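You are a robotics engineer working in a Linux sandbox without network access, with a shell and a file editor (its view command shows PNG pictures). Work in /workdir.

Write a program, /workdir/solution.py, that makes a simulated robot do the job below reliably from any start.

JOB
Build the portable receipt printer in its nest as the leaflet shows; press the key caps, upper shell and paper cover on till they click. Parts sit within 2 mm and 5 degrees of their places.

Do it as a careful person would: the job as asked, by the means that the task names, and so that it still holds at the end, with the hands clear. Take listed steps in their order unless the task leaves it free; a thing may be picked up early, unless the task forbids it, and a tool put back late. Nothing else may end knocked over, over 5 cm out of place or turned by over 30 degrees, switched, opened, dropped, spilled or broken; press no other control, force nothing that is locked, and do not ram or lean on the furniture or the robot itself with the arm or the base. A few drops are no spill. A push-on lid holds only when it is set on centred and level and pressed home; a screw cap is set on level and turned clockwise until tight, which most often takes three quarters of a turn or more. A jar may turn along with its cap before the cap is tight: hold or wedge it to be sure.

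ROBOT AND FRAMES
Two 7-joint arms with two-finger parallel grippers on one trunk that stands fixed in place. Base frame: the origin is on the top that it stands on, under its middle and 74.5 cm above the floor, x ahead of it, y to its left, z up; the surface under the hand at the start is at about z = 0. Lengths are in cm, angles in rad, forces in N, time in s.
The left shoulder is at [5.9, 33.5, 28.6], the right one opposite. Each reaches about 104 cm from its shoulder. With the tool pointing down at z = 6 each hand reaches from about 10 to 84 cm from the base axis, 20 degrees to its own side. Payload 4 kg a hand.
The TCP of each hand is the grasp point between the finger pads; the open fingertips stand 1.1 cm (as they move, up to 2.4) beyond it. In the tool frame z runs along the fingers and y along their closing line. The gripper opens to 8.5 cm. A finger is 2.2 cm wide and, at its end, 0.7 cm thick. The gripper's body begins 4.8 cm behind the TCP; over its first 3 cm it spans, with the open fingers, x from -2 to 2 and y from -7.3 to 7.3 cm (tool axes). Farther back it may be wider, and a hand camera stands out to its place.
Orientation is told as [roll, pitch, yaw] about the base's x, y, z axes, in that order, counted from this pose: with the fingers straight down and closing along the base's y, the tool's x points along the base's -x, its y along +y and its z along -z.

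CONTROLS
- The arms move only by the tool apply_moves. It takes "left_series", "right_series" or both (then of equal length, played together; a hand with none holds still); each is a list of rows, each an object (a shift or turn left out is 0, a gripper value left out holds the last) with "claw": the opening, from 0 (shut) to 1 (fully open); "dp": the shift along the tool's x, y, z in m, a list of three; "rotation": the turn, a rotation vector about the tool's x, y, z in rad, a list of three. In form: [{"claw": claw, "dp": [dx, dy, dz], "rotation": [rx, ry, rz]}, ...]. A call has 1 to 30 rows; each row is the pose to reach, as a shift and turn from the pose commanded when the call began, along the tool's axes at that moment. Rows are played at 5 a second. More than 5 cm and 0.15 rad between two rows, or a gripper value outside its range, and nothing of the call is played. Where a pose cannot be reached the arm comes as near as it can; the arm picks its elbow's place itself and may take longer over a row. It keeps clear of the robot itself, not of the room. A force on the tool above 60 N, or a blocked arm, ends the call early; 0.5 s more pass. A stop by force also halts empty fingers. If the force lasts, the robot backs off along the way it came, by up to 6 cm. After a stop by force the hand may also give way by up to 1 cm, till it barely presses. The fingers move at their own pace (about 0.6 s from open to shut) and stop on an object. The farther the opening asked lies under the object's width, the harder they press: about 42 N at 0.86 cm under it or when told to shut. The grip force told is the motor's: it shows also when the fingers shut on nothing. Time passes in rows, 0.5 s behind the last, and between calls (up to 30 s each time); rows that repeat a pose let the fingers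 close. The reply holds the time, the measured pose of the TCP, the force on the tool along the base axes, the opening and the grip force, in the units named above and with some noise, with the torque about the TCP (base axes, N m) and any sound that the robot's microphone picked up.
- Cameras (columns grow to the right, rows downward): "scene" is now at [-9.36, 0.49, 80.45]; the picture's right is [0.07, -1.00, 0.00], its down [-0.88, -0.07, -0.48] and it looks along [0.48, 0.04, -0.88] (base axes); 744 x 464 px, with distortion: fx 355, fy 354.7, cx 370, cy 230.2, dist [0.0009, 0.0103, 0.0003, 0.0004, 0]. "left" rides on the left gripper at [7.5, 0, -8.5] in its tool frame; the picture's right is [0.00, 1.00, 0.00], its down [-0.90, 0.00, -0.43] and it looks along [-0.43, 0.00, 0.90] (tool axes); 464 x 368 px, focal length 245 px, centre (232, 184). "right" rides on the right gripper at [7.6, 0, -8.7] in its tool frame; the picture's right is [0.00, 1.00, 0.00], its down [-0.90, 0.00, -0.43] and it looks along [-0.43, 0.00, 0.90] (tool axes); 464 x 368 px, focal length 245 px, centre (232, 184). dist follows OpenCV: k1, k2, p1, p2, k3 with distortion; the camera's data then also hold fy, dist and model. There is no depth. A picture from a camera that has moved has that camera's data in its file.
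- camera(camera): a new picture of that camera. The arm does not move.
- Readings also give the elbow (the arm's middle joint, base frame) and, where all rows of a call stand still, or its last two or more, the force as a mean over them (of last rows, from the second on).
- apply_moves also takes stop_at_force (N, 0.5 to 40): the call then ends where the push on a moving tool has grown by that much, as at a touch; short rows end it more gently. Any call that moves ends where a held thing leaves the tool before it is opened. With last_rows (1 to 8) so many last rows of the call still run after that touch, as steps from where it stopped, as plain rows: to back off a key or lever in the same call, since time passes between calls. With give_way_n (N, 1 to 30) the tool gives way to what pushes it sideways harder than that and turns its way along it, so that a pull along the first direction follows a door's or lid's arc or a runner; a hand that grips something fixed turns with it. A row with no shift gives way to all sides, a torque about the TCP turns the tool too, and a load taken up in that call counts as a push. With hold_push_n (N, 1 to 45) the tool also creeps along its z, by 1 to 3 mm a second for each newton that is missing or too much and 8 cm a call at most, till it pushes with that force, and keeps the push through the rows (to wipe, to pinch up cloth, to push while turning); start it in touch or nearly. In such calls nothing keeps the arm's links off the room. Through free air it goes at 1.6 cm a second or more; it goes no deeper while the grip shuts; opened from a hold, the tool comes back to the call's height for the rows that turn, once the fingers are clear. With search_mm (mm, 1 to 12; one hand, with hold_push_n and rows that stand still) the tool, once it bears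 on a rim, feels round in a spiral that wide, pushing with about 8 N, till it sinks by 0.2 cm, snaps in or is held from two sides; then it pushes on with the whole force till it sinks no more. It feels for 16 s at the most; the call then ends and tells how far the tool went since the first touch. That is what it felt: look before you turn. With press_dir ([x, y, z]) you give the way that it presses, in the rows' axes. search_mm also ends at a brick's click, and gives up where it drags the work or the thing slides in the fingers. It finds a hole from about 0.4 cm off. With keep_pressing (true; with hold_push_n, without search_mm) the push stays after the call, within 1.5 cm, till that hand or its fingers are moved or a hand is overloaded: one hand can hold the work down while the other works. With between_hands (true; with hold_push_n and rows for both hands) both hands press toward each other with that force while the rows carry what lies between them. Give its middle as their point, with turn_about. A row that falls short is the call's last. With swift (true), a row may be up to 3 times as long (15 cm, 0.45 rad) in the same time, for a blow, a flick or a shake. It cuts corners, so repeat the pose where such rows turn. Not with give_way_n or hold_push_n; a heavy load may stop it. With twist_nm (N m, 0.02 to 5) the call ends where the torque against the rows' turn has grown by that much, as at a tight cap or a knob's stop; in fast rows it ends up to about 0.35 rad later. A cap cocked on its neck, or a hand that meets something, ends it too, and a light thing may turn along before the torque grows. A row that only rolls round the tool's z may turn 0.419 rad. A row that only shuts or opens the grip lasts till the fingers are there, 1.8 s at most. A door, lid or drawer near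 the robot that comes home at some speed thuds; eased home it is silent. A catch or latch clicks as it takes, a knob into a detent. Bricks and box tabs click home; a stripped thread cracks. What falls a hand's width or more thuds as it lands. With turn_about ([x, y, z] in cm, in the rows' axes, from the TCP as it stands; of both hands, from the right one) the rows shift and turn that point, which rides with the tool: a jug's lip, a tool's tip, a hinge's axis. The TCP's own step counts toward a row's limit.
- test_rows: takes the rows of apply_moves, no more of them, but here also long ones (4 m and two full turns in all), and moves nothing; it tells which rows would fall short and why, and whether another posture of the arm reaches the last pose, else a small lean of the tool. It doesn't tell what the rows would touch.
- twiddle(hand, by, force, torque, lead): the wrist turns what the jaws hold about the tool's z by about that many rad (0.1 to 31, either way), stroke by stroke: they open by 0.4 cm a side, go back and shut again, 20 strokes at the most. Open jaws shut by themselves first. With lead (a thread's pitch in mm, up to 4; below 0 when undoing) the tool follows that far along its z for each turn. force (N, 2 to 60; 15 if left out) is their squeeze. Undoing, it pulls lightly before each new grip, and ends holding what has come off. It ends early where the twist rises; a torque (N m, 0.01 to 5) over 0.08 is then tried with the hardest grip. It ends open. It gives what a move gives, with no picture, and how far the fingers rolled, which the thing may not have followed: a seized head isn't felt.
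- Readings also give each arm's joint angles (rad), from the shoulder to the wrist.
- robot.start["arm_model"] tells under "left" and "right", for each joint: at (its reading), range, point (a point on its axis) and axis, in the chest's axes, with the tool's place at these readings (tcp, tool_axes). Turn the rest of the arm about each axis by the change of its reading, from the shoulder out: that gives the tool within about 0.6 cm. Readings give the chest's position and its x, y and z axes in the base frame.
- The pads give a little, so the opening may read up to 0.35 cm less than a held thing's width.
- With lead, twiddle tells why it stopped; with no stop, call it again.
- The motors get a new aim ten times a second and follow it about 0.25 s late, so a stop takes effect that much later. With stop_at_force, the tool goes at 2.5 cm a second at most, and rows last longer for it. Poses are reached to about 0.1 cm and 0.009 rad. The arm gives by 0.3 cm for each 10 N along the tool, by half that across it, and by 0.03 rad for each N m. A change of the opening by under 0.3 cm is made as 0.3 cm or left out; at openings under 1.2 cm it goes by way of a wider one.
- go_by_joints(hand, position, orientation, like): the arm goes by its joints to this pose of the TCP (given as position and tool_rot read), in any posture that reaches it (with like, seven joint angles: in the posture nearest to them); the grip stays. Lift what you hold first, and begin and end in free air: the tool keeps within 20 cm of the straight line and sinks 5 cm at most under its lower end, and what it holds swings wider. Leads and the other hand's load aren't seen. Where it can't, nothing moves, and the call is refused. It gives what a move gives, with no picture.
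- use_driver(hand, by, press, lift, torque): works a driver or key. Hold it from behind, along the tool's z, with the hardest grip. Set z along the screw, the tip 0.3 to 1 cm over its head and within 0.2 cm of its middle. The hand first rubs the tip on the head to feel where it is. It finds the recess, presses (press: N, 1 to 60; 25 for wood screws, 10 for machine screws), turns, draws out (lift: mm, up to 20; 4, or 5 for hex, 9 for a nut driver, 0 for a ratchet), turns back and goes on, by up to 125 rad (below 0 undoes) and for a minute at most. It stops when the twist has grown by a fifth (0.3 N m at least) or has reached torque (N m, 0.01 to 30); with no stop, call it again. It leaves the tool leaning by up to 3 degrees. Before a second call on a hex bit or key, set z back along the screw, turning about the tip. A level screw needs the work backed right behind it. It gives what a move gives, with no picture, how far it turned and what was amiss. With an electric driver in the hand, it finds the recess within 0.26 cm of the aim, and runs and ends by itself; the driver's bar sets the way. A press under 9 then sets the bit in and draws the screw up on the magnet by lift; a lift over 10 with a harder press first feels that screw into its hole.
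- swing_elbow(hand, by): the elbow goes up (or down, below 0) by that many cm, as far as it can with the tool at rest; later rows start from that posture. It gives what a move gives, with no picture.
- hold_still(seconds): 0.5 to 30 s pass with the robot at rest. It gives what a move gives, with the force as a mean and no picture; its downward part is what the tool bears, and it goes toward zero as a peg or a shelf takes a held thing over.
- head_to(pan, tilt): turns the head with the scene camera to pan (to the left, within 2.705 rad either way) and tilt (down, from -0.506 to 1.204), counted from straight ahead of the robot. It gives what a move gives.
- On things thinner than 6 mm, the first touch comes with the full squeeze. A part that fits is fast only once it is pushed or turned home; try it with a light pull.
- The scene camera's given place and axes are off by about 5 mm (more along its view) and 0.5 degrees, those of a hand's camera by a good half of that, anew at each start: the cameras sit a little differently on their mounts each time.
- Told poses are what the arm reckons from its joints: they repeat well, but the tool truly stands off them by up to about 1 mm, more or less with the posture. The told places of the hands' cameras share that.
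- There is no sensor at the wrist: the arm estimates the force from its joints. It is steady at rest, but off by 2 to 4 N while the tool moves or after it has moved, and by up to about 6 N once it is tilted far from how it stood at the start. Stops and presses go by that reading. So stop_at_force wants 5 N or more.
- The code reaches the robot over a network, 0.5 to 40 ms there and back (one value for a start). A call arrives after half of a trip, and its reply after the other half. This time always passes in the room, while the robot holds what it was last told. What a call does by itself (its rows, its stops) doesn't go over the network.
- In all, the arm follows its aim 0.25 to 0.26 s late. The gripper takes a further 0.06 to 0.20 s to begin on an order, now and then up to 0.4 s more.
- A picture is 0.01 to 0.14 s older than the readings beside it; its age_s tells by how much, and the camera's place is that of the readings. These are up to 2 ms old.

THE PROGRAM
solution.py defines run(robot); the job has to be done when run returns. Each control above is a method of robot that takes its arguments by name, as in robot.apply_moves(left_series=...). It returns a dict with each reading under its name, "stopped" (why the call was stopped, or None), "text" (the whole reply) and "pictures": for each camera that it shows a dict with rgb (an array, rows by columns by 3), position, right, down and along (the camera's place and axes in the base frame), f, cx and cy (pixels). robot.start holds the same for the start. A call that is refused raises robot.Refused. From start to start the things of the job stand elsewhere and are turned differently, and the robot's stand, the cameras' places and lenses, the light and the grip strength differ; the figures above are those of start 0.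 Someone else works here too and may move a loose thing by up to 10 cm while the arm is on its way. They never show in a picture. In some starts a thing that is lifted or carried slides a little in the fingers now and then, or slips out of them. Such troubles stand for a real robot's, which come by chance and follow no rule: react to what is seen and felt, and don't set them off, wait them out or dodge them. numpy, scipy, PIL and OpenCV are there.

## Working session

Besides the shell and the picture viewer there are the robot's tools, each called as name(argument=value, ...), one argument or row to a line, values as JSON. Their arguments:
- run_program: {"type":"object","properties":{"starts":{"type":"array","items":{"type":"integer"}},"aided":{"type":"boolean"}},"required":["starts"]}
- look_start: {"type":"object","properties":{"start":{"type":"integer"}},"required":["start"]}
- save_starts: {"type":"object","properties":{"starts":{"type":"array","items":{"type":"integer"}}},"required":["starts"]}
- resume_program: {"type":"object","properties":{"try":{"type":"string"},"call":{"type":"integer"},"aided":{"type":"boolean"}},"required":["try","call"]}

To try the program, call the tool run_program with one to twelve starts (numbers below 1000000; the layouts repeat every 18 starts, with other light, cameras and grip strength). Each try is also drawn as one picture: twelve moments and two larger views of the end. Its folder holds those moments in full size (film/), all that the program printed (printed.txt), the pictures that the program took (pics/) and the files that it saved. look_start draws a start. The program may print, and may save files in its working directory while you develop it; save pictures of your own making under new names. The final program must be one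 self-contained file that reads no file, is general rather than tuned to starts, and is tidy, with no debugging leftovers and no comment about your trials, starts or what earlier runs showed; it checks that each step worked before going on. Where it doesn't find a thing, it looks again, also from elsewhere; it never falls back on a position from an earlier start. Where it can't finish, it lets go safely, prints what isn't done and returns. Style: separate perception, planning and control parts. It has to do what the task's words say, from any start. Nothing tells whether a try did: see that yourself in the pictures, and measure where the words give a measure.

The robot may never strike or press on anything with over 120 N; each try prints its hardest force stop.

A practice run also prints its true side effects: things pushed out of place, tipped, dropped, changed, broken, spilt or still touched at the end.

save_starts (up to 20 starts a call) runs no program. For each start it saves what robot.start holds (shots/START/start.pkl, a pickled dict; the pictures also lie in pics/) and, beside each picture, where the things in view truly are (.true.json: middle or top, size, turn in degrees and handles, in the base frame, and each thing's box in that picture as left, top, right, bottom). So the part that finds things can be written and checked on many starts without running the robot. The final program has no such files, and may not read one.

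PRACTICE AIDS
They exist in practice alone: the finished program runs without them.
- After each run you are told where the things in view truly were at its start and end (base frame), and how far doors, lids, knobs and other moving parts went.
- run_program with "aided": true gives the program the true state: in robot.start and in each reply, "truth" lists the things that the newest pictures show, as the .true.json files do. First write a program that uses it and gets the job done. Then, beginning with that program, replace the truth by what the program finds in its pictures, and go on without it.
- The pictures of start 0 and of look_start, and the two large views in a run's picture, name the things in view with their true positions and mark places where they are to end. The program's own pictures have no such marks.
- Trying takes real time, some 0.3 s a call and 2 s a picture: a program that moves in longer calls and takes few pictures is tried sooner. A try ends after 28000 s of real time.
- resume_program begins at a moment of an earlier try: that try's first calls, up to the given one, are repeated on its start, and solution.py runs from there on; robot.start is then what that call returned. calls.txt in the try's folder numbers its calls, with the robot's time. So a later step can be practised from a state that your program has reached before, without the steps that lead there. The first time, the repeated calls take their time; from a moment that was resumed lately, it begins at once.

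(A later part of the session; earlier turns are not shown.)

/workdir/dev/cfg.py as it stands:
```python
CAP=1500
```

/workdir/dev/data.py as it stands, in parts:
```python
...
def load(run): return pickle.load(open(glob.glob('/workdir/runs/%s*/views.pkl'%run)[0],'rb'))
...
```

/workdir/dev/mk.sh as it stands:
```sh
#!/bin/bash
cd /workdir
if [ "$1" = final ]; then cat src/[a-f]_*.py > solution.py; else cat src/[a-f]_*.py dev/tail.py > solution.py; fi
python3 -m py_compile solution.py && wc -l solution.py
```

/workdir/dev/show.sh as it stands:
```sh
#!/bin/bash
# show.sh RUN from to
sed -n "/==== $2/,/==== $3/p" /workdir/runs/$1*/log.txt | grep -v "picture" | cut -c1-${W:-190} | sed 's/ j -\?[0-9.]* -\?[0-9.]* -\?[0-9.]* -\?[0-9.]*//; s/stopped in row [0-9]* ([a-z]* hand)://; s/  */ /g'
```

```bash
cd /workdir; W=170 dev/show.sh 025_start167 "upper shell" "roll" | sed -n '/^insert/,$p' | head -40; python3 - <<'E'
import pickle
V=pickle.load(open('/workdir/runs/025_start167/views.pkl','rb'))
last=None
for v in V:
    t={t['name']:(t['centre'],t['yaw'],t.get('tilt')) for t in v['truth'] or [] if 'shell' in t['name']}
    if t!=last and t: print(v['call'],v['step'],t); last=t
E
```

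```text
insert upper shell right cost 9.5 grip [0. 4.64 2.05 1.57 4.66] open 6.5 tilt 0.35 final True
 [428] 735.6 r n11 [20.56, 23.43, 11.15] yaw 1.58 F [1.7, 0.4, -1.7] o 4.68 
 fit upper shell q0.73 n103 [ 0. -0.03 0. ] [-0.1 0. 0.1] vs truth [0.01 0.02 0. ] 0.7 | guess [-0.02 0.02 -0. ] 0.7
 [430] 738.2 r n10 [9.33, 23.0, 9.39] yaw 1.56 F [8.6, -4.2, 1.7] o 4.72 
 [431] 739.9 r n18 stop_=6 [9.13, 22.91, 9.04] yaw 1.57 F [2.1, -2.8, 0.4] o 4.72 FORCE 
 [432] 742.2 r n2 hold_=8 press=[0.33254417088887966, 0.004715418758302642, 0.9430758926161571] searc=3 [8.85, 22.7, 8.52] yaw 1.55 F [0.0, -1.0, 1.2] o 3.52 j 1.7 0.7 0
 TROUBLE in insert the upper shell slipped out of the fingers
free_hands 
 [433] 743.3 r n3 [8.93, 22.67, 11.48] yaw 1.55 F [0.5, 0.8, -1.0] o 3.84 
find upper shell
view_of [13.5 23.28 0. ]
park left 
 [435] 745.3 l n6 [-1.28, 64.14, 12.99] yaw -2.57 F [0.2, 0.7, 0.9] o 8.48 
 [437] 749.3 r n14 [17.48, 23.33, 15.01] yaw 3.14 F [0.3, 1.3, -1.1] o 8.48 
 best upper shell q0.38 n37 [12.36 22.41 0. ] vs truth [-1.74 -0.78 -3.51] 1.6 tilt 5
 best upper shell q0.22 n43 [13.7 23.98 -0. ] vs truth [-0.4 0.78 -3.51] -0.5 tilt 5
examine upper shell [13.5 23.28 0. ] 
park left 
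 [440] 754.7 r n5 [17.04, 21.31, 10.83] yaw 2.62 F [2.6, 0.6, 0.8] o 8.48 
park left 
 [443] 756.3 r n5 [17.48, 23.3, 18.4] yaw -3.14 F [1.2, 1.2, -0.5] o 8.48 
park left 
 [446] 763.0 r n30 [14.03, 19.63, 11.09] yaw 0.80 F [2.3, -0.5, 0.9] o 8.48 
 [447] 764.1 r n3 [11.43, 19.79, 10.83] yaw 1.04 F [0.9, 0.8, -1.0] o 8.48 
 ANY upper shell q0.79 n383 tilt 5 z 3.46 10s vs truth [ 0.03 -0.04 -0.06] 0.0 tilt 5
next_part upper shell
approach upper shell 
park left 
 [450] 781.3 r n30 [6.01, 12.35, 11.94] yaw -2.97 F [2.6, 1.0, -0.1] o 8.48 
 [451] 784.6 r n14 [8.62, 23.26, 13.01] yaw 1.58 F [0.3, -0.1, -2.4] o 8.48 
 fit nest q0.64 n81 [ 0.06 -0.03 -0. ] [ 0. -0. -0.] | guess 
 fit lower shell q0.47 n26 [ 0. -0.01 -0. ] [ 0. -0. -0.1] vs truth [ 0.06 0.06 -0.26] 0.5 | guess [ 0.05 0.06 -0.26] 0.6
park left 
 [454] 786.5 r n2 [9.72, 22.71, 11.34] yaw 1.47 F [1.4, -0.2, -0.9] o 8.48 
take upper shell right cost 13.1 grip [0. 4.64 2.05 1.57 4.66] open 6.5 tilt 0.39 final True
 [455] 787.9 r n2 [9.78, 22.69, 10.79] yaw 1.47 F [1.9, 0.2, 0.1] o 6.48 
 [456] 789.6 r n6 stop_=8 [9.77, 22.69, 8.2] yaw 1.47 F [1.7, 0.4, -0.2] o 6.48 
 [457] 791.6 r n2 [9.72, 22.65, 8.39] yaw 1.47 F [1.2, -0.3, 0.6] o 4.68 
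 [458] 792.9 r n4 [9.78, 22.72, 12.33] yaw 1.47 F [0.8, -1.6, -1.6] o 4.68 
insert upper shell right cost 13.1 grip [0. 4.64 2.05 1.57 4.66] open 6.5 tilt 0.39 final True
5 None {'grey lower shell': ([32.4, 14.3, 1.4], -50.0, 0), 'orange upper shell': ([34.7, 43.8, 1.3], -124.0, 0)}
74 lower shell {'grey lower shell': ([13.3, 12.0, 8.0], 90.0, 1), 'orange upper shell': ([34.7, 43.8, 1.3], -124.0, 0)}
78 lower shell {'grey lower shell': ([13.2, 24.0, 2.2], 90.0, 0), 'orange upper shell': ([34.7, 43.8, 1.3], -124.0, 0)}
387 upper shell {'grey lower shell': ([13.2, 24.0, 2.2], 90.0, 0), 'orange upper shell': ([34.7, 43.9, 1.3], -124.0, 0)}
400 upper shell {'grey lower shell': ([13.2, 24.0, 2.2], 90.0, 0), 'orange upper shell': ([34.7, 43.2, 1.3], -127.0, 0)}
418 upper shell {'grey lower shell': ([13.2, 24.0, 2.2], 90.0, 0), 'orange upper shell': ([22.3, 6.1, 1.3], 135.0, 0)}
429 upper shell {'grey lower shell': ([13.2, 24.0, 2.2], 90.0, 0), 'orange upper shell': ([25.2, 24.2, 7.9], 90.0, 0)}
438 upper shell {'grey lower shell': ([13.2, 24.0, 2.2], 90.0, 0), 'orange upper shell': ([14.1, 23.2, 4.8], 86.0, 5)}
448 upper shell {'grey lower shell': ([13.2, 24.0, 2.2], 90.0, 0), 'orange upper shell': ([14.1, 23.3, 4.8], 86.0, 5)}
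461 upper shell {'grey lower shell': ([13.2, 24.0, 2.2], 90.0, 0), 'orange upper shell': ([25.3, 24.1, 8.9], 90.0, 1)}
466 upper shell {'grey lower shell': ([13.3, 23.9, 2.2], 90.0, 0), 'orange upper shell': ([14.3, 22.9, 4.9], 82.0, 8)}
491 upper shell {'grey lower shell': ([13.3, 23.9, 2.2], 90.0, 0), 'orange upper shell': ([25.3, 24.1, 9.3], 90.0, 0)}
502 upper shell {'grey lower shell': ([13.2, 24.0, 2.2], 90.0, 0), 'orange upper shell': ([13.2, 24.0, 3.9], 91.0, 0)}
507 roll {'grey lower shell': ([13.2, 24.0, 2.2], 90.0, 0), 'orange upper shell': ([13.2, 23.9, 3.9], 90.0, 0)}
525 roll {'grey lower shell': ([13.2, 23.9, 2.2], 90.0, 0), 'orange upper shell': ([13.2, 23.9, 3.9], 90.0, 0)}
556 cover {'grey lower shell': ([13.2, 23.9, 2.2], 90.0, 0), 'orange upper shell': ([13.2, 23.9, 3.9], 90.0, 1)}
561 cover {'grey lower shell': ([13.2, 23.9, 2.2], 90.0, 1), 'orange upper shell': ([13.2, 23.9, 3.9], 90.0, 1)}
```

```bash
cd /workdir; echo "CAP=2200" > dev/cfg.py; bash dev/mk.sh; cat dev/sum.sh
```

```text
2350 solution.py
#!/bin/bash
# summary of a batch
for d in /workdir/runs/$1_*; do echo "== $(basename $d) $(tail -1 $d/log.txt)"; awk '/^====/{s=$0} /TROUBLE|SLID|confirmed.*False|searc=|REFUSED|Traceback|Error|lowered False|limit at|left the|thud/{print "   ", s, "|", substr($0,1,170)}' $d/log.txt | head -${2:-12}; done
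```

run_program(
  starts=[203,204,205,206,207,208,209,210,211,212],
  aided=true,
)

```text
start 203: the program ran to its end; ended at 1338 s after 705 calls; force stops 0; side effects: mp upper is still touched; picture: runs/031_start203/film.png
truly, at the start (base frame, cm): grey lower shell middle [32.4, 14.3, 1.4], turned -50.0 degrees; blue battery pack middle [15.0, -7.6, 1.0], turned 10.0 degrees; charging jack middle [11.0, 1.4, 0.6], turned -175.0 degrees; yellow-labelled printer module middle [-7.2, -11.6, 1.6], turned -177.0 degrees; green control board middle [-0.4, 19.4, 1.9], turned 94.0 degrees; display module middle [15.1, 35.4, 0.6], turned 75.0 degrees; white paper roll middle [9.3, 63.1, 1.5], turned -134.0 degrees; green key cap middle [-1.2, 30.8, 0.6], turned 56.0 degrees; red key cap middle [3.8, 60.2, 0.6], turned -27.0 degrees; orange upper shell middle [34.6, 43.8, 1.3], turned -124.0 degrees; smoked paper cover middle [24.8, 62.2, 0.6], turned -7.0 degrees
truly, at the end (base frame, cm): grey lower shell middle [13.2, 23.9, 2.2], turned 90.0 degrees; yellow-labelled printer module middle [8.8, 23.9, 2.7], turned -90.0 degrees; display module middle [14.1, 23.8, 3.9], turned 90.0 degrees; white paper roll middle [8.1, 23.8, 3.0], turned 90.0 degrees; orange upper shell middle [13.2, 23.9, 3.9], turned 90.0 degrees; smoked paper cover middle [8.5, 23.9, 5.2], turned -90.0 degrees; roll cradle middle [13.2, 51.0, 0.6], turned 90.0 degrees; black parts bin middle [-20.8, 74.0, 3.8], turned 90.0 degrees

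start 204: the program ran to its end; ended at 445 s after 268 calls; force stops 0; side effects: none; picture: runs/031_start204/film.png
truly, at the start (base frame, cm): grey lower shell middle [22.6, 16.5, 1.4], turned -171.0 degrees; blue battery pack middle [35.0, 23.4, 1.0], turned 58.0 degrees; charging jack middle [15.5, 27.9, 0.6], turned 143.0 degrees; yellow-labelled printer module middle [43.8, 33.3, 1.6], turned -131.0 degrees; green control board middle [40.4, 11.5, 1.9], turned -77.0 degrees; display module middle [28.4, -14.0, 0.6], turned -1.0 degrees; white paper roll middle [24.3, -21.5, 1.5], turned 32.0 degrees; green key cap middle [33.6, -32.3, 0.6], turned 31.0 degrees; red key cap middle [38.3, -27.4, 0.6], turned 29.0 degrees; orange upper shell middle [39.9, -12.4, 1.3], turned -103.0 degrees; smoked paper cover middle [48.7, -31.7, 0.6], turned -73.0 degrees; leaflet middle [62.0, 0.7, 13.3], turned -87.0 degrees; roll cradle middle [31.8, -26.0, 0.6], turned -90.0 degrees; black parts bin middle [65.8, -49.0, 3.8], turned -90.0 degrees
truly, at the end (base frame, cm): grey lower shell middle [31.8, 1.0, 2.2], turned -90.0 degrees; yellow-labelled printer module middle [36.1, 1.0, 2.7], turned 89.0 degrees; green control board middle [29.8, 1.0, 3.6], turned -90.0 degrees; display module middle [30.8, 1.0, 3.9], turned -90.0 degrees; white paper roll middle [36.8, 1.0, 3.0], turned 89.0 degrees; green key cap middle [28.3, 3.2, 4.2], turned 77.0 degrees; red key cap middle [28.2, -1.2, 4.2], turned -38.0 degrees; orange upper shell middle [31.8, 1.0, 3.9], turned -90.0 degrees; smoked paper cover middle [36.5, 1.0, 5.2], turned -90.0 degrees; roll cradle middle [31.8, -26.0, 0.6], turned -90.0 degrees; board rest middle [40.4, 11.5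, 0.7], turned -77.0 degrees; black parts bin middle [65.8, -49.0, 3.8], turned -90.0 degrees; yellow parts bin middle [65.8, 53.0, 3.8], turned -90.0 degrees; leaflet middle [62.0, 0.7, 13.3], turned -87.0 degrees

start 205: the program ran to its end; ended at 508 s after 255 calls; force stops 0; side effects: none; picture: runs/031_start205/film.png
truly, at the start (base frame, cm): grey lower shell middle [34.5, 19.7, 1.4], turned -119.0 degrees; blue battery pack middle [52.2, 19.8, 1.0], turned 43.0 degrees; charging jack middle [35.8, -1.0, 0.6], turned -108.0 degrees; yellow-labelled printer module middle [45.9, 30.7, 1.6], turned 142.0 degrees; green control board middle [42.0, 7.1, 1.9], turned -133.0 degrees; display module middle [10.5, 2.7, 0.6], turned -133.0 degrees; white paper roll middle [4.8, 8.5, 1.5], turned 133.0 degrees; green key cap middle [14.4, -12.8, 0.6], turned 156.0 degrees; red key cap middle [30.1, -0.9, 0.6], turned -135.0 degrees; orange upper shell middle [-12.7, -7.4, 1.3], turned 64.0 degrees; smoked paper cover middle [15.8, -5.0, 0.6], turned -45.0 degrees; leaflet middle [42.0, -16.4, 13.3], turned -136.0 degrees; yellow parts bin middle [84.0, 19.2, 3.8], turned -135.0 degrees
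truly, at the end (base frame, cm): grey lower shell middle [23.2, 6.5, 2.2], turned -135.0 degrees; charging jack middle [18.9, 10.8, 1.6], turned 135.0 degrees; yellow-labelled printer module middle [26.3, 3.5, 2.7], turned 45.0 degrees; green control board middle [21.7, 7.9, 3.6], turned -135.0 degrees; display module middle [22.5, 7.2, 3.9], turned -135.0 degrees; white paper roll middle [4.8, 8.5, 1.5], turned 133.0 degrees; green key cap middle [22.2, 10.6, 4.2], turned -152.0 degrees; red key cap middle [19.1, 7.4, 4.2], turned 135.0 degrees; orange upper shell middle [-12.7, -7.3, 1.3], turned 64.0 degrees; smoked paper cover middle [15.8, -5.0, 0.6], turned -45.0 degrees; roll cradle middle [4.1, -12.6, 0.6], turned -135.0 degrees
Stopped: there is no way to set the upper shell down. Not mounted: upper shell, roll, cover.

start 206: the program ran to its end; ended at 648 s after 375 calls; force stops 0; side effects: none; picture: runs/031_start206/film.png
truly, at the start (base frame, cm): grey lower shell middle [22.4, 21.9, 1.4], turned 75.0 degrees; blue battery pack middle [36.0, 29.0, 1.0], turned 83.0 degrees; charging jack middle [30.7, 34.6, 0.6], turned 158.0 degrees; yellow-labelled printer module middle [6.8, 21.5, 1.6], turned -78.0 degrees; green control board middle [35.7, 9.5, 1.9], turned -106.0 degrees; display module middle [48.6, -23.6, 0.6], turned 12.0 degrees; white paper roll middle [30.4, -33.1, 1.5], turned 44.0 degrees; green key cap middle [2.9, -21.8, 0.6], turned -63.0 degrees; red key cap middle [29.1, -6.0, 0.6], turned -177.0 degrees; orange upper shell middle [21.6, -15.2, 1.3], turned 82.0 degrees; smoked paper cover middle [0.9, -14.2, 0.6], turned -112.0 degrees; leaflet middle [51.7, 1.2, 13.3], turned -88.0 degrees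; yellow parts bin middle [55.8, 53.0, 3.8], turned -90.0 degrees; roll cradle middle [21.8, -26.0, 0.6], turned -90.0 degrees
truly, at the end (base frame, cm): grey lower shell middle [21.8, 1.0, 2.2], turned -90.0 degrees; yellow-labelled printer module middle [26.0, 1.1, 2.7], turned 90.0 degrees; green control board middle [19.8, 1.0, 3.6], turned -89.0 degrees; display module middle [20.9, 1.0, 3.9], turned 90.0 degrees; white paper roll middle [26.7, 1.1, 2.9], turned 90.0 degrees; green key cap middle [18.2, 3.2, 4.2], turned -38.0 degrees; red key cap middle [18.3, -1.2, 4.2], turned -176.0 degrees; orange upper shell middle [21.8, 1.0, 3.9], turned -90.0 degrees; smoked paper cover middle [26.5, 1.1, 5.2], turned -90.0 degrees; yellow parts bin middle [55.8, 53.0, 3.8], turned -90.0 degrees; board rest middle [35.7, 9.5, 0.7], turned -106.0 degrees; leaflet middle [51.7, 1.2, 13.3], turned -88.0 degrees

start 207: the program ran to its end; ended at 636 s after 388 calls; force stops 0; side effects: none; picture: runs/031_start207/film.png
truly, at the start (base frame, cm): grey lower shell middle [28.1, 24.6, 1.4], turned -84.0 degrees; blue battery pack middle [21.8, 44.0, 1.0], turned 172.0 degrees; charging jack middle [16.3, 19.4, 0.6], turned -54.0 degrees; yellow-labelled printer module middle [26.2, 36.1, 1.6], turned 172.0 degrees; green control board middle [45.2, 29.8, 1.9], turned -105.0 degrees; display module middle [26.3, -19.0, 0.6], turned -125.0 degrees; white paper roll middle [15.2, 5.4, 1.5], turned 121.0 degrees; green key cap middle [23.6, -9.0, 0.6], turned 145.0 degrees; red key cap middle [24.9, 2.2, 0.6], turned 64.0 degrees; orange upper shell middle [38.8, -4.1, 1.3], turned 112.0 degrees; smoked paper cover middle [45.9, -20.4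, 0.6], turned -128.0 degrees; board rest middle [45.2, 29.8, 0.7], turned -105.0 degrees; roll cradle middle [31.8, -16.0, 0.6], turned -90.0 degrees; leaflet middle [61.2, 12.1, 13.3], turned -89.0 degrees; yellow parts bin middle [65.8, 63.0, 3.8], turned -90.0 degrees
truly, at the end (base frame, cm): grey lower shell middle [31.7, 11.0, 2.2], turned -90.0 degrees; yellow-labelled printer module middle [36.0, 10.9, 2.7], turned 91.0 degrees; green control board middle [29.7, 10.9, 3.6], turned -90.0 degrees; display module middle [30.7, 10.9, 3.9], turned -90.0 degrees; white paper roll middle [36.6, 11.0, 2.9], turned 91.0 degrees; green key cap middle [28.2, 13.1, 4.2], turned -175.0 degrees; red key cap middle [28.2, 8.7, 4.2], turned 64.0 degrees; orange upper shell middle [31.7, 11.0, 3.9], turned -90.0 degrees; smoked paper cover middle [36.4, 11.0, 5.2], turned -90.0 degrees; board rest middle [45.2, 29.8, 0.7], turned -105.0 degrees; yellow parts bin middle [65.8, 63.0, 3.8], turned -90.0 degrees

start 208: the program ran to its end; ended at 561 s after 318 calls; force stops 0; side effects: none; picture: runs/031_start208/film.png
truly, at the start (base frame, cm): grey lower shell middle [12.8, 2.7, 1.4], turned 174.0 degrees; blue battery pack middle [3.5, 21.3, 1.0], turned -139.0 degrees; charging jack middle [32.5, 18.3, 0.6], turned 32.0 degrees; yellow-labelled printer module middle [37.6, 36.0, 1.6], turned 179.0 degrees; green control board middle [45.3, 15.8, 1.9], turned -123.0 degrees; display module middle [29.2, -32.1, 0.6], turned 142.0 degrees; white paper roll middle [33.0, -12.8, 1.5], turned -156.0 degrees; green key cap middle [44.3, -18.5, 0.6], turned 137.0 degrees; red key cap middle [44.4, -36.9, 0.6], turned 116.0 degrees;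 orange upper shell middle [17.9, -17.1, 1.3], turned -8.0 degrees; smoked paper cover middle [44.9, 5.4, 0.6], turned -23.0 degrees; leaflet middle [63.2, -1.3, 13.3], turned -91.0 degrees; roll cradle middle [31.8, -26.0, 0.6], turned -90.0 degrees; yellow parts bin middle [65.8, 53.0, 3.8], turned -90.0 degrees
truly, at the end (base frame, cm): grey lower shell middle [31.8, 1.0, 2.2], turned -90.0 degrees; yellow-labelled printer module middle [36.1, 1.0, 2.7], turned 90.0 degrees; green control board middle [29.6, 1.0, 3.6], turned -90.0 degrees; display module middle [30.7, 1.0, 3.9], turned 90.0 degrees; white paper roll middle [36.8, 1.0, 2.9], turned -90.0 degrees; green key cap middle [28.1, 3.2, 4.2], turned -177.0 degrees; red key cap middle [28.1, -1.2, 4.2], turned 125.0 degrees; orange upper shell middle [31.8, 1.0, 3.9], turned -90.0 degrees; smoked paper cover middle [36.4, 1.0, 5.2], turned -90.0 degrees; board rest middle [45.3, 15.8, 0.7], turned -123.0 degrees; yellow parts bin middle [65.8, 53.0, 3.8], turned -90.0 degrees

start 209: the program ran to its end; ended at 458 s after 260 calls; force stops 0; side effects: none; picture: runs/031_start209/film.png
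truly, at the start (base frame, cm): grey lower shell middle [24.1, 32.0, 1.4], turned -88.0 degrees; blue battery pack middle [12.0, 18.0, 1.0], turned 13.0 degrees; charging jack middle [47.2, 5.6, 0.6], turned 121.0 degrees; yellow-labelled printer module middle [38.1, 32.5, 1.6], turned -123.0 degrees; green control board middle [46.4, 19.2, 1.9], turned -119.0 degrees; display module middle [52.0, -13.7, 0.6], turned -53.0 degrees; white paper roll middle [28.6, 26.0, 1.5], turned 1.0 degrees; green key cap middle [25.4, -24.0, 0.6], turned 91.0 degrees; red key cap middle [14.9, -0.6, 0.6], turned -10.0 degrees; orange upper shell middle [30.7, -3.2, 1.3], turned -92.0 degrees; smoked paper cover middle [43.3, -27.3, 0.6], turned -41.0 degrees; roll cradle middle [31.8, -16.0, 0.6], turned -90.0 degrees; yellow parts bin middle [65.8, 63.0, 3.8], turned -90.0 degrees; leaflet middle [63.4, 11.1, 13.3], turned -90.0 degrees
truly, at the end (base frame, cm): grey lower shell middle [31.8, 11.0, 2.2], turned -90.0 degrees; yellow-labelled printer module middle [36.0, 10.9, 2.7], turned 90.0 degrees; green control board middle [29.7, 10.9, 3.6], turned -90.0 degrees; display module middle [30.9, 10.9, 3.9], turned -90.0 degrees; white paper roll middle [36.7, 11.0, 2.9], turned -90.0 degrees; green key cap middle [28.2, 13.1, 4.2], turned 158.0 degrees; red key cap middle [28.3, 8.7, 4.2], turned 102.0 degrees; orange upper shell middle [31.8, 11.0, 3.9], turned -90.0 degrees; smoked paper cover middle [36.5, 11.0, 5.2], turned 90.0 degrees; roll cradle middle [31.8, -16.0, 0.6], turned -90.0 degrees; board rest middle [46.4, 19.2, 0.7], turned -119.0 degrees; yellow parts bin middle [65.8, 63.0, 3.8], turned -90.0 degrees; black parts bin middle [65.8, -39.0, 3.8],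 turned -90.0 degrees; leaflet middle [63.4, 11.1, 13.3], turned -90.0 degrees

start 210: the program ran to its end; ended at 469 s after 267 calls; force stops 0; side effects: none; picture: runs/031_start210/film.png
truly, at the start (base frame, cm): grey lower shell middle [29.0, 33.4, 1.4], turned 0.0 degrees; blue battery pack middle [13.4, 8.6, 1.0], turned 111.0 degrees; charging jack middle [53.5, 33.0, 0.6], turned 65.0 degrees; yellow-labelled printer module middle [41.7, 25.6, 1.6], turned -18.0 degrees; green control board middle [41.6, 10.1, 1.9], turned -58.0 degrees; display module middle [32.4, 8.7, 0.6], turned 3.0 degrees; white paper roll middle [48.7, 6.2, 1.5], turned 128.0 degrees; green key cap middle [14.9, 1.8, 0.6], turned 132.0 degrees; red key cap middle [43.1, -10.2, 0.6], turned -2.0 degrees; orange upper shell middle [30.1, -14.6, 1.3], turned -90.0 degrees; smoked paper cover middle [43.8, -28.1, 0.6], turned -1.0 degrees; leaflet middle [62.9, -0.6, 13.3], turned -88.0 degrees; roll cradle middle [31.8, -26.0, 0.6], turned -90.0 degrees; yellow parts bin middle [65.8, 53.0, 3.8], turned -90.0 degrees
truly, at the end (base frame, cm): grey lower shell middle [31.8, 1.0, 2.2], turned -90.0 degrees; yellow-labelled printer module middle [36.2, 0.9, 2.7], turned 89.0 degrees; green control board middle [29.8, 0.9, 3.6], turned -90.0 degrees; display module middle [30.9, 0.9, 3.9], turned -90.0 degrees; white paper roll middle [36.9, 0.9, 2.9], turned 89.0 degrees; green key cap middle [28.3, 3.1, 4.2], turned 63.0 degrees; red key cap middle [28.3, -1.3, 4.2], turned -93.0 degrees; orange upper shell middle [31.8, 1.0, 3.9], turned -90.0 degrees; smoked paper cover middle [36.5, 1.0, 5.2], turned 90.0 degrees; black parts bin middle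 [65.8, -49.0, 3.8], turned -90.0 degrees; roll cradle middle [31.8, -26.0, 0.6], turned -90.0 degrees; board rest middle [41.6, 10.1, 0.7], turned -58.0 degrees; yellow parts bin middle [65.8, 53.0, 3.8], turned -90.0 degrees; leaflet middle [62.9, -0.6, 13.3], turned -88.0 degrees

start 211: the program ran to its end; ended at 481 s after 281 calls; force stops 0; side effects: none; picture: runs/031_start211/film.png
truly, at the start (base frame, cm): grey lower shell middle [28.6, 20.1, 1.4], turned -115.0 degrees; blue battery pack middle [9.9, 17.9, 1.0], turned 65.0 degrees; charging jack middle [46.9, 4.1, 0.6], turned 100.0 degrees; yellow-labelled printer module middle [53.6, 35.2, 1.6], turned 168.0 degrees; green control board middle [46.2, 21.8, 1.9], turned -93.0 degrees; display module middle [47.8, -27.0, 0.6], turned 173.0 degrees; white paper roll middle [38.4, -35.1, 1.5], turned 171.0 degrees; green key cap middle [41.1, 8.0, 0.6], turned 108.0 degrees; red key cap middle [14.4, -6.8, 0.6], turned -140.0 degrees; orange upper shell middle [31.2, -10.6, 1.3], turned 88.0 degrees; smoked paper cover middle [12.5, 1.1, 0.6], turned 4.0 degrees; leaflet middle [61.3, 1.9, 13.3], turned -91.0 degrees; roll cradle middle [31.8, -26.0, 0.6], turned -90.0 degrees; black parts bin middle [65.8, -49.0, 3.8], turned -90.0 degrees; yellow parts bin middle [65.8, 53.0, 3.8], turned -90.0 degrees
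truly, at the end (base frame, cm): grey lower shell middle [31.8, 1.0, 2.2], turned -90.0 degrees; charging jack middle [25.8, 1.0, 1.6], turned -180.0 degrees; yellow-labelled printer module middle [36.0, 1.0, 2.7], turned 90.0 degrees; green control board middle [29.8, 1.0, 3.6], turned -90.0 degrees; display module middle [30.9, 1.0, 3.9], turned -90.0 degrees; white paper roll middle [36.7, 0.9, 2.9], turned -90.0 degrees; green key cap middle [28.3, 3.2, 4.2], turned 151.0 degrees; red key cap middle [28.3, -1.2, 4.2], turned 149.0 degrees; orange upper shell middle [31.8, 1.0, 3.9], turned -90.0 degrees; smoked paper cover middle [36.5, 1.0, 5.2], turned -90.0 degrees; board rest middle [46.2, 21.8, 0.7], turned -93.0 degrees; roll cradle middle [31.8, -26.0, 0.6], turned -90.0 degrees; black parts bin middle [65.8, -49.0, 3.8], turned -90.0 degrees; yellow parts bin middle [65.8, 53.0, 3.8], turned -90.0 degrees; leaflet middle [61.3, 1.9, 13.3], turned -91.0 degrees

start 212: the program ran to its end; ended at 569 s after 337 calls; force stops 0; side effects: none; picture: runs/031_start212/film.png
truly, at the start (base frame, cm): grey lower shell middle [23.7, 15.5, 1.4], turned -96.0 degrees; blue battery pack middle [33.1, 40.0, 1.0], turned 87.0 degrees; charging jack middle [25.9, 24.0, 0.6], turned 132.0 degrees; yellow-labelled printer module middle [46.3, 28.0, 1.6], turned 171.0 degrees; green control board middle [44.3, 10.3, 1.9], turned -83.0 degrees; display module middle [39.7, -21.6, 0.6], turned -116.0 degrees; white paper roll middle [34.8, 0.6, 2.3], turned 16.0 degrees; green key cap middle [24.8, -15.3, 0.6], turned 152.0 degrees; red key cap middle [46.7, 0.5, 0.6], turned -43.0 degrees; orange upper shell middle [39.7, -9.7, 1.3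], turned -88.0 degrees; smoked paper cover middle [18.7, -29.9, 0.6], turned -118.0 degrees; leaflet middle [61.8, -2.5, 13.3], turned -93.0 degrees; roll cradle middle [31.8, -26.0, 0.6], turned -90.0 degrees; board rest middle [44.3, 10.3, 0.7], turned -83.0 degrees; black parts bin middle [65.8, -49.0, 3.8], turned -90.0 degrees
truly, at the end (base frame, cm): grey lower shell middle [31.8, 1.0, 2.2], turned -90.0 degrees; yellow-labelled printer module middle [36.0, 1.0, 2.7], turned 90.0 degrees; green control board middle [29.7, 0.9, 3.6], turned -90.0 degrees; display module middle [30.8, 0.9, 3.9], turned -90.0 degrees; white paper roll middle [36.6, 1.0, 2.9], turned 90.0 degrees; green key cap middle [28.2, 3.1, 4.2], turned 174.0 degrees; red key cap middle [28.2, -1.3, 4.2], turned -133.0 degrees; orange upper shell middle [31.8, 1.0, 3.9], turned -90.0 degrees; smoked paper cover middle [36.4, 1.0, 5.2], turned -90.0 degrees; board rest middle [44.3, 10.3, 0.7], turned -83.0 degrees; yellow parts bin middle [65.8, 53.0, 3.8], turned -90.0 degrees; leaflet middle [61.8, -2.5, 13.3], turned -93.0 degrees
```

```bash
cd /workdir && cat dev/cfg.py && bash dev/sum.sh 031 2>&1 | cut -c1-200 | head -60; wc -l src/*
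```

```text
CAP=2200
== 031_start203 END seated 11 clock 1337.8 pics 153 cpu 425
    ==== lower shell at call 144 |       SLID [0.11 0.01 0.64]
    ==== lower shell at call 144 |       confirmed lower shell False [ 0. -0.  0.] [ 0.  0. -0.]
    ==== lower shell at call 144 |    TROUBLE in insert the lower shell did not stay in its place
    ==== jack at call 205 |   [231] 470.9 r n19  [23.56, 15.33, 9.53] yaw -2.10 F [2.8, 1.6, -0.1] o 0.48 j 1.0 0.8 -0.4 -0.4 stopped in row 11 (right hand): the held thing left the tool 
    ==== jack at call 205 |    TROUBLE in insert the jack slipped out of the fingers
    ==== jack at call 205 |    TROUBLE in take the jack has moved
    ==== printer module at call 289 |   [303] 590.8 r n30  [-5.4, -13.37, 10.74] yaw -0.29 F [1.7, 3.7, 3.4] o 4.6 j 1.6 0.4 -0.8 -0.0 stopped in row 3 (right hand): the held thing left the tool 
    ==== printer module at call 289 |    TROUBLE in insert the printer module slipped out of the fingers
    ==== red cap at call 346 |   [376] 729.6 r n7  [23.24, 14.59, 9.43] yaw 2.37 F [2.0, 1.2, 1.2] o 0.44 j 1.3 0.7 0.1 -1.9 stopped in row 4 (right hand): the held thing left the tool 
    ==== red cap at call 346 |    TROUBLE in insert the red cap slipped out of the fingers
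    ==== green cap at call 406 |   [440] 852.3 r n30  [26.63, 17.17, 9.54] yaw -2.65 F [2.5, 1.4, -1.6] o 0.36 j 1.1 0.8 -0.2 -0.8 stopped in row 17 (right hand): the held thing left the tool 
    ==== green cap at call 406 |    TROUBLE in insert the green cap slipped out of the fingers
== 031_start204 END seated 11 clock 444.5 pics 60 cpu 127
    ==== lower shell at call 38 |       SLID [-0.09  0.1   0.4 ]
== 031_start205 END seated 8 clock 507.6 pics 56 cpu 207
    ==== green cap at call 158 |    TROUBLE in take the green cap has moved
    ==== upper shell at call 218 |    TROUBLE in approach no hand can get at the upper shell
    ==== upper shell at call 218 |    TROUBLE in set_down there is no way to set the upper shell down
    ==== upper shell at call 218 |    TROUBLE in set_down there is no way to set the upper shell down
== 031_start206 END seated 11 clock 648.4 pics 85 cpu 167
    ==== display at call 252 |   [264] 472.2 r n24  [43.47, -26.53, 9.37] yaw 2.30 F [-1.0, -0.1, 0.1] o 2.47 j 0.4 0.6 0.6 -0.3 stopped in row 5 (right hand): the held thing left the tool 
    ==== display at call 252 |    TROUBLE in set_down the display slipped out of the fingers
    ==== cover at call 337 |   [350] 610.0 l n11  [13.38, -15.13, 9.03] yaw -0.30 F [1.4, -0.3, 0.6] o 6.07 j 1.1 0.7 -0.6 1.6 stopped in row 3 (left hand): the held thing left the tool 
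    ==== cover at call 337 |    TROUBLE in insert the cover slipped out of the fingers
    ==== cover at call 337 |   [371] 642.7 l n2 hold_=16 press=[-0.0019999986666669337, -0.001999994666670933, 0.9999960000053334] searc=3 [26.48, 1.06, 6.63] yaw -3.14 F [0.0, 0.2, 1.4] o 7.01 j 1.2
== 031_start207 END seated 11 clock 635.6 pics 88 cpu 166
    ==== battery at call 92 |   [123] 231.4 l n2 hold_=8 press=[-0.0, -0.0, 0.9999999999999999] searc=3 [29.59, 11.07, 5.01] yaw -1.57 F [-5.0, -12.7, 5.8] o 3.69 j 1.2 0.6 0.6 -1.5  the left tool wen
    ==== battery at call 92 |       lowered False [ 0.11 -0.09 -0.57] [-0.1 -0.7  0.2]
    ==== battery at call 92 |   [129] 255.5 l n2 hold_=8 press=[-0.004999979166692708, -0.0, 0.9999875000260416] searc=6 [29.58, 11.03, 4.91] yaw -1.57 F [0.4, -2.1, 9.3] o 3.69 j 1.2 0.6 0.6 -1.6  th
    ==== battery at call 92 |       lowered False [ 0.07 -0.1  -0.47] [-0.2 -0.6 -0. ]
    ==== battery at call 92 |    TROUBLE in insert the battery does not go into its place
    ==== printer module at call 153 |   [163] 311.7 l n6  [38.28, 40.69, 10.34] yaw 2.35 F [0.6, 0.3, -0.6] o 4.65 j 0.1 0.5 0.3 0.8 stopped in row 6 (left hand): the held thing left the tool 
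    ==== printer module at call 153 |    TROUBLE in set_down the printer module slipped out of the fingers
    ==== green cap at call 222 |    TROUBLE in take the green cap has moved
    ==== cover at call 311 |   [324] 542.9 l n8  [47.75, 6.65, 9.49] yaw 3.04 F [0.3, -1.0, -1.4] o 6.08 j 0.6 0.7 0.1 -0.4 stopped in row 7 (left hand): the held thing left the tool 
    ==== cover at call 311 |    TROUBLE in insert the cover slipped out of the fingers
    ==== cover at call 311 |    TROUBLE in take the cover has moved
    ==== cover at call 311 |    TROUBLE in take the fingers met something beside the cover
== 031_start208 END seated 11 clock 561.0 pics 72 cpu 129
    ==== battery at call 90 |   [109] 230.6 r n2 hold_=8 press=[0.004999979166692709, -0.0, 0.9999875000260416] searc=3 [29.64, 1.02, 4.9] yaw -1.56 F [-3.5, -2.1, 5.7] o 3.68 j 0.8 0.6 -0.2 0.4  the 
    ==== battery at call 90 |       lowered False [-0.15 -0.04 -0.44] [ 0.1 -0.4 -1.1]
    ==== battery at call 90 |   [115] 254.9 r n2 hold_=8 press=[-0.004999979166692708, -0.0, 0.9999875000260416] searc=6 [29.45, 1.1, 4.89] yaw -1.57 F [7.6, -4.2, 7.5] o 3.68 j 0.8 0.6 -0.2 0.4  the 
    ==== battery at call 90 |       lowered False [-0.07 -0.23 -0.43] [-0.6  0.1 -0.5]
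    ==== battery at call 90 |    TROUBLE in insert the battery does not go into its place
    ==== red cap at call 177 |   [192] 365.8 r n11  [39.04, -12.77, 9.57] yaw -2.10 F [0.2, -0.1, 0.2] o 0.32 j 0.4 0.5 -0.2 0.3 stopped in row 6 (right hand): the held thing left the tool 
    ==== red cap at call 177 |    TROUBLE in insert the red cap slipped out of the fingers
    ==== display at call 238 |   [256] 460.0 l n2 hold_=8 press=[-0.0029999955000020247, 0.0019999896666796834, 0.9999935000130417] searc=3 [30.66, 1.22, 6.25] yaw -3.14 F [0.1, -1.1, 1.5] o 3.4 j 1.1
    ==== cover at call 298 |   [314] 554.9 l n2 hold_=16 press=[-0.003999989333341867, -0.001999982666698933, 0.9999900000273333] searc=3 [36.42, 1.03, 7.04] yaw 1.56 F [0.4, -0.4, 2.7] o 5.24 j 0.7 
== 031_start209 END seated 11 clock 457.8 pics 60 cpu 121
    ==== cover at call 237 |   [256] 452.1 r n2 hold_=16 press=[-0.0, -0.0009999998333333417, 0.9999995000000416] searc=3 [36.59, 10.96, 6.62] yaw 3.13 F [-1.7, -1.1, 1.9] o 7.05 j 1.1 0.8 0.3 -0.7 s
== 031_start210 END seated 11 clock 469.1 pics 64 cpu 150
== 031_start211 END seated 11 clock 481.2 pics 67 cpu 136
    ==== cover at call 261 |   [277] 475.0 r n2 hold_=16 press=[-0.003999989333341866, -0.0, 0.9999920000106666] searc=3 [36.48, -0.0, 6.97] yaw 1.58 F [-1.4, -0.5, 2.5] o 5.24 j 1.4 0.8 0.9 -1.7 sto
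== 031_start212 END seated 11 clock 569.3 pics 77 cpu 168
    ==== lower shell at call 51 |   [78] 156.7 r n6  [21.16, 11.42, 10.09] yaw 3.03 F [0.0, -0.5, -1.1] o 0.0 j 1.5 0.6 0.3 -1.1 stopped in row 6 (right hand): the held thing left the tool 
    ==== lower shell at call 51 |    TROUBLE in take the lower shell slipped out of the fingers
    ==== lower shell at call 51 |   [98] 186.3 r n10  [29.7, -3.37, 7.32] yaw -0.00 F [0.4, -0.4, 0.1] o 0.0 j 0.5 0.6 -0.5 1.8 stopped in row 7 (right hand): the held thing left the tool 
    ==== lower shell at call 51 |    TROUBLE in insert the lower shell slipped out of the fingers
    ==== printer module at call 176 |       SLID [0.56 0.08 0.11]
    86 src/a_head.py
   200 src/b_model.py
   617 src/c_see.py
   499 src/d_plan.py
   199 src/e_control.py
   612 src/f_job.py
  2213 total
```

```bash
cd /workdir && ls runs/031_start205 && tail -60 runs/031_start205/log.txt | cut -c1-220
```

```text
calls.txt
film
film.png
log.txt
pics
printed.txt
solution.py
state_102.pkl
state_122.pkl
state_140.pkl
state_158.pkl
state_188.pkl
state_218.pkl
state_46.pkl
state_66.pkl
state_83.pkl
views.pkl
  [223] picture right #52
      fit nest q0.72 n388 [-0.04 -0.1   0.03] [ 0.   0.1 -0.2]  | guess 
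      fit lower shell q0.58 n100 [ 0.01  0.   -0.  ] [0.  0.  0.1] vs truth [ 0.02  0.05 -0.26] 0.2 | guess [ 0.02  0.06 -0.26] 0.1
  [225] 430.7 r n25  [26.58, 3.15, 12.78] yaw 0.80 F [1.1, 0.8, -0.2] o 8.51 j 0.4 0.7 -1.0 2.2  
  [226] picture right #53
      fit nest q0.74 n374 [0.05 0.06 0.01] [0.  0.  0.2]  | guess 
      fit lower shell q0.59 n98 [-0.01  0.    0.  ] [-0.   0.  -0.1] vs truth [ 0.03 -0.02 -0.26] 0.3 | guess [ 0.03 -0.03 -0.26] 0.4
   TROUBLE in approach no hand can get at the upper shell
free_hands 
next_part upper shell
approach upper shell 
park left 
  [228] 437.8 l n13  [-1.06, 64.2, 13.02] yaw -1.13 F [1.6, 1.6, 1.0] o 8.51 j -1.1 0.4 0.8 0.3  
park left 
  [230] 447.7 r n30  [-22.08, -8.65, 10.71] yaw -1.10 F [-0.4, -0.4, 0.5] o 8.51 j 2.3 0.4 -0.2 -0.7  
  [231] 449.8 r n8  [-17.12, -5.79, 8.99] yaw -2.02 F [0.3, 0.5, -1.1] o 8.51 j 2.7 0.5 0.3 -1.6  
  [232] picture right #54
      best upper shell q0.86 n113 [-12.75  -7.33   0.02] vs truth [-0.06  0.07  0.01] 0.4
      best upper shell q0.86 n113 [-12.75  -7.33   0.03] vs truth [-0.06  0.07  0.02] 0.4
      fit upper shell q0.86 n113 [-0.05  0.08  0.02] [-0.1 -0.  -0.1] vs truth [-0.06  0.07  0.02] 0.4 | guess [ 0.04  0.08 -0.  ] 0.4
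take upper shell right cost 8.5 grip [0.   4.64 2.05 1.57 4.66] open 6.5 tilt 0.25 final False
  [233] 454.4 r n3  [-17.15, -5.79, 6.88] yaw -2.02 F [0.1, -0.1, -1.1] o 6.52 j 2.7 0.5 0.3 -1.6  
  [234] picture right #55
      fit upper shell q0.82 n112 [-0.    0.    0.01] [-0.1 -0.   0.1] vs truth [-0.06  0.07  0.02] 0.4 | guess [-0.06  0.07  0.01] 0.4
  [235] 456.2 r n5 stop_=8 [-17.14, -5.77, 4.4] yaw -2.02 F [0.1, -0.5, -0.7] o 6.52 j 2.7 0.6 0.3 -1.6  
  [236] 457.5 r n2  [-17.22, -5.79, 4.48] yaw -2.02 F [-0.4, 0.1, 3.3] o 4.68 j 2.7 0.6 0.3 -1.6  
  [237] 459.0 r n5  [-17.09, -5.78, 11.07] yaw -2.02 F [0.0, -0.3, 0.1] o 4.68 j 2.7 0.4 0.3 -1.6  
set_down right
park left 
park left 
park left 
park left 
  [239] 467.7 l n4  [8.46, 65.01, 12.95] yaw -1.42 F [-1.4, 0.1, 0.7] o 8.51 j -0.9 0.4 0.8 0.2  
park left 
park left 
  [241] 473.4 l n6  [-10.08, 60.72, 12.95] yaw -0.82 F [1.3, 0.8, 0.8] o 8.51 j -1.4 0.4 0.9 0.3  
park left 
park left 
  [243] 477.3 l n4  [-17.55, 54.7, 12.98] yaw -0.52 F [1.2, 2.0, 0.7] o 8.51 j -1.6 0.4 1.0 0.4  
   TROUBLE in set_down there is no way to set the upper shell down
free_hands 
set_down right
park left 
park left 
  [245] 483.8 l n4  [-10.08, 60.72, 12.96] yaw -0.81 F [-0.8, 0.2, 0.8] o 8.51 j -1.4 0.4 0.9 0.3  
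park left 
  [247] 486.8 l n4  [-1.16, 64.18, 12.96] yaw -1.11 F [-0.8, 0.5, 1.2] o 8.51 j -1.1 0.4 0.8 0.2  
park left 
  [249] 489.6 l n4  [8.32, 65.02, 12.97] yaw -1.41 F [0.1, -0.1, 1.2] o 8.51 j -0.9 0.4 0.8 0.2  
park left 
park left 
  [251] 495.4 l n6  [-10.17, 60.7, 13.07] yaw -0.80 F [1.9, 1.4, 1.3] o 8.51 j -1.4 0.4 1.0 0.3  
park left 
park left 
  [253] 499.3 l n4  [-17.58, 54.64, 13.02] yaw -0.50 F [0.4, 2.6, 0.8] o 8.51 j -1.6 0.4 1.0 0.4  
   TROUBLE in set_down there is no way to set the upper shell down
  [254] 505.3 r n28 stop_=6 [-17.22, -5.78, 4.47] yaw -2.02 F [1.1, -1.3, -0.8] o 4.68 j 2.7 0.6 0.3 -1.6 stopped in row 19 (right hand): FORCE 
  [255] 507.6 r n6  [-17.16, -5.76, 9.02] yaw -2.02 F [0.3, -0.2, -0.5] o 8.48 j 2.7 0.5 0.3 -1.6  
withdraw [23.17  6.56  0.  ]
END seated 8 clock 507.6 pics 56 cpu 207
```

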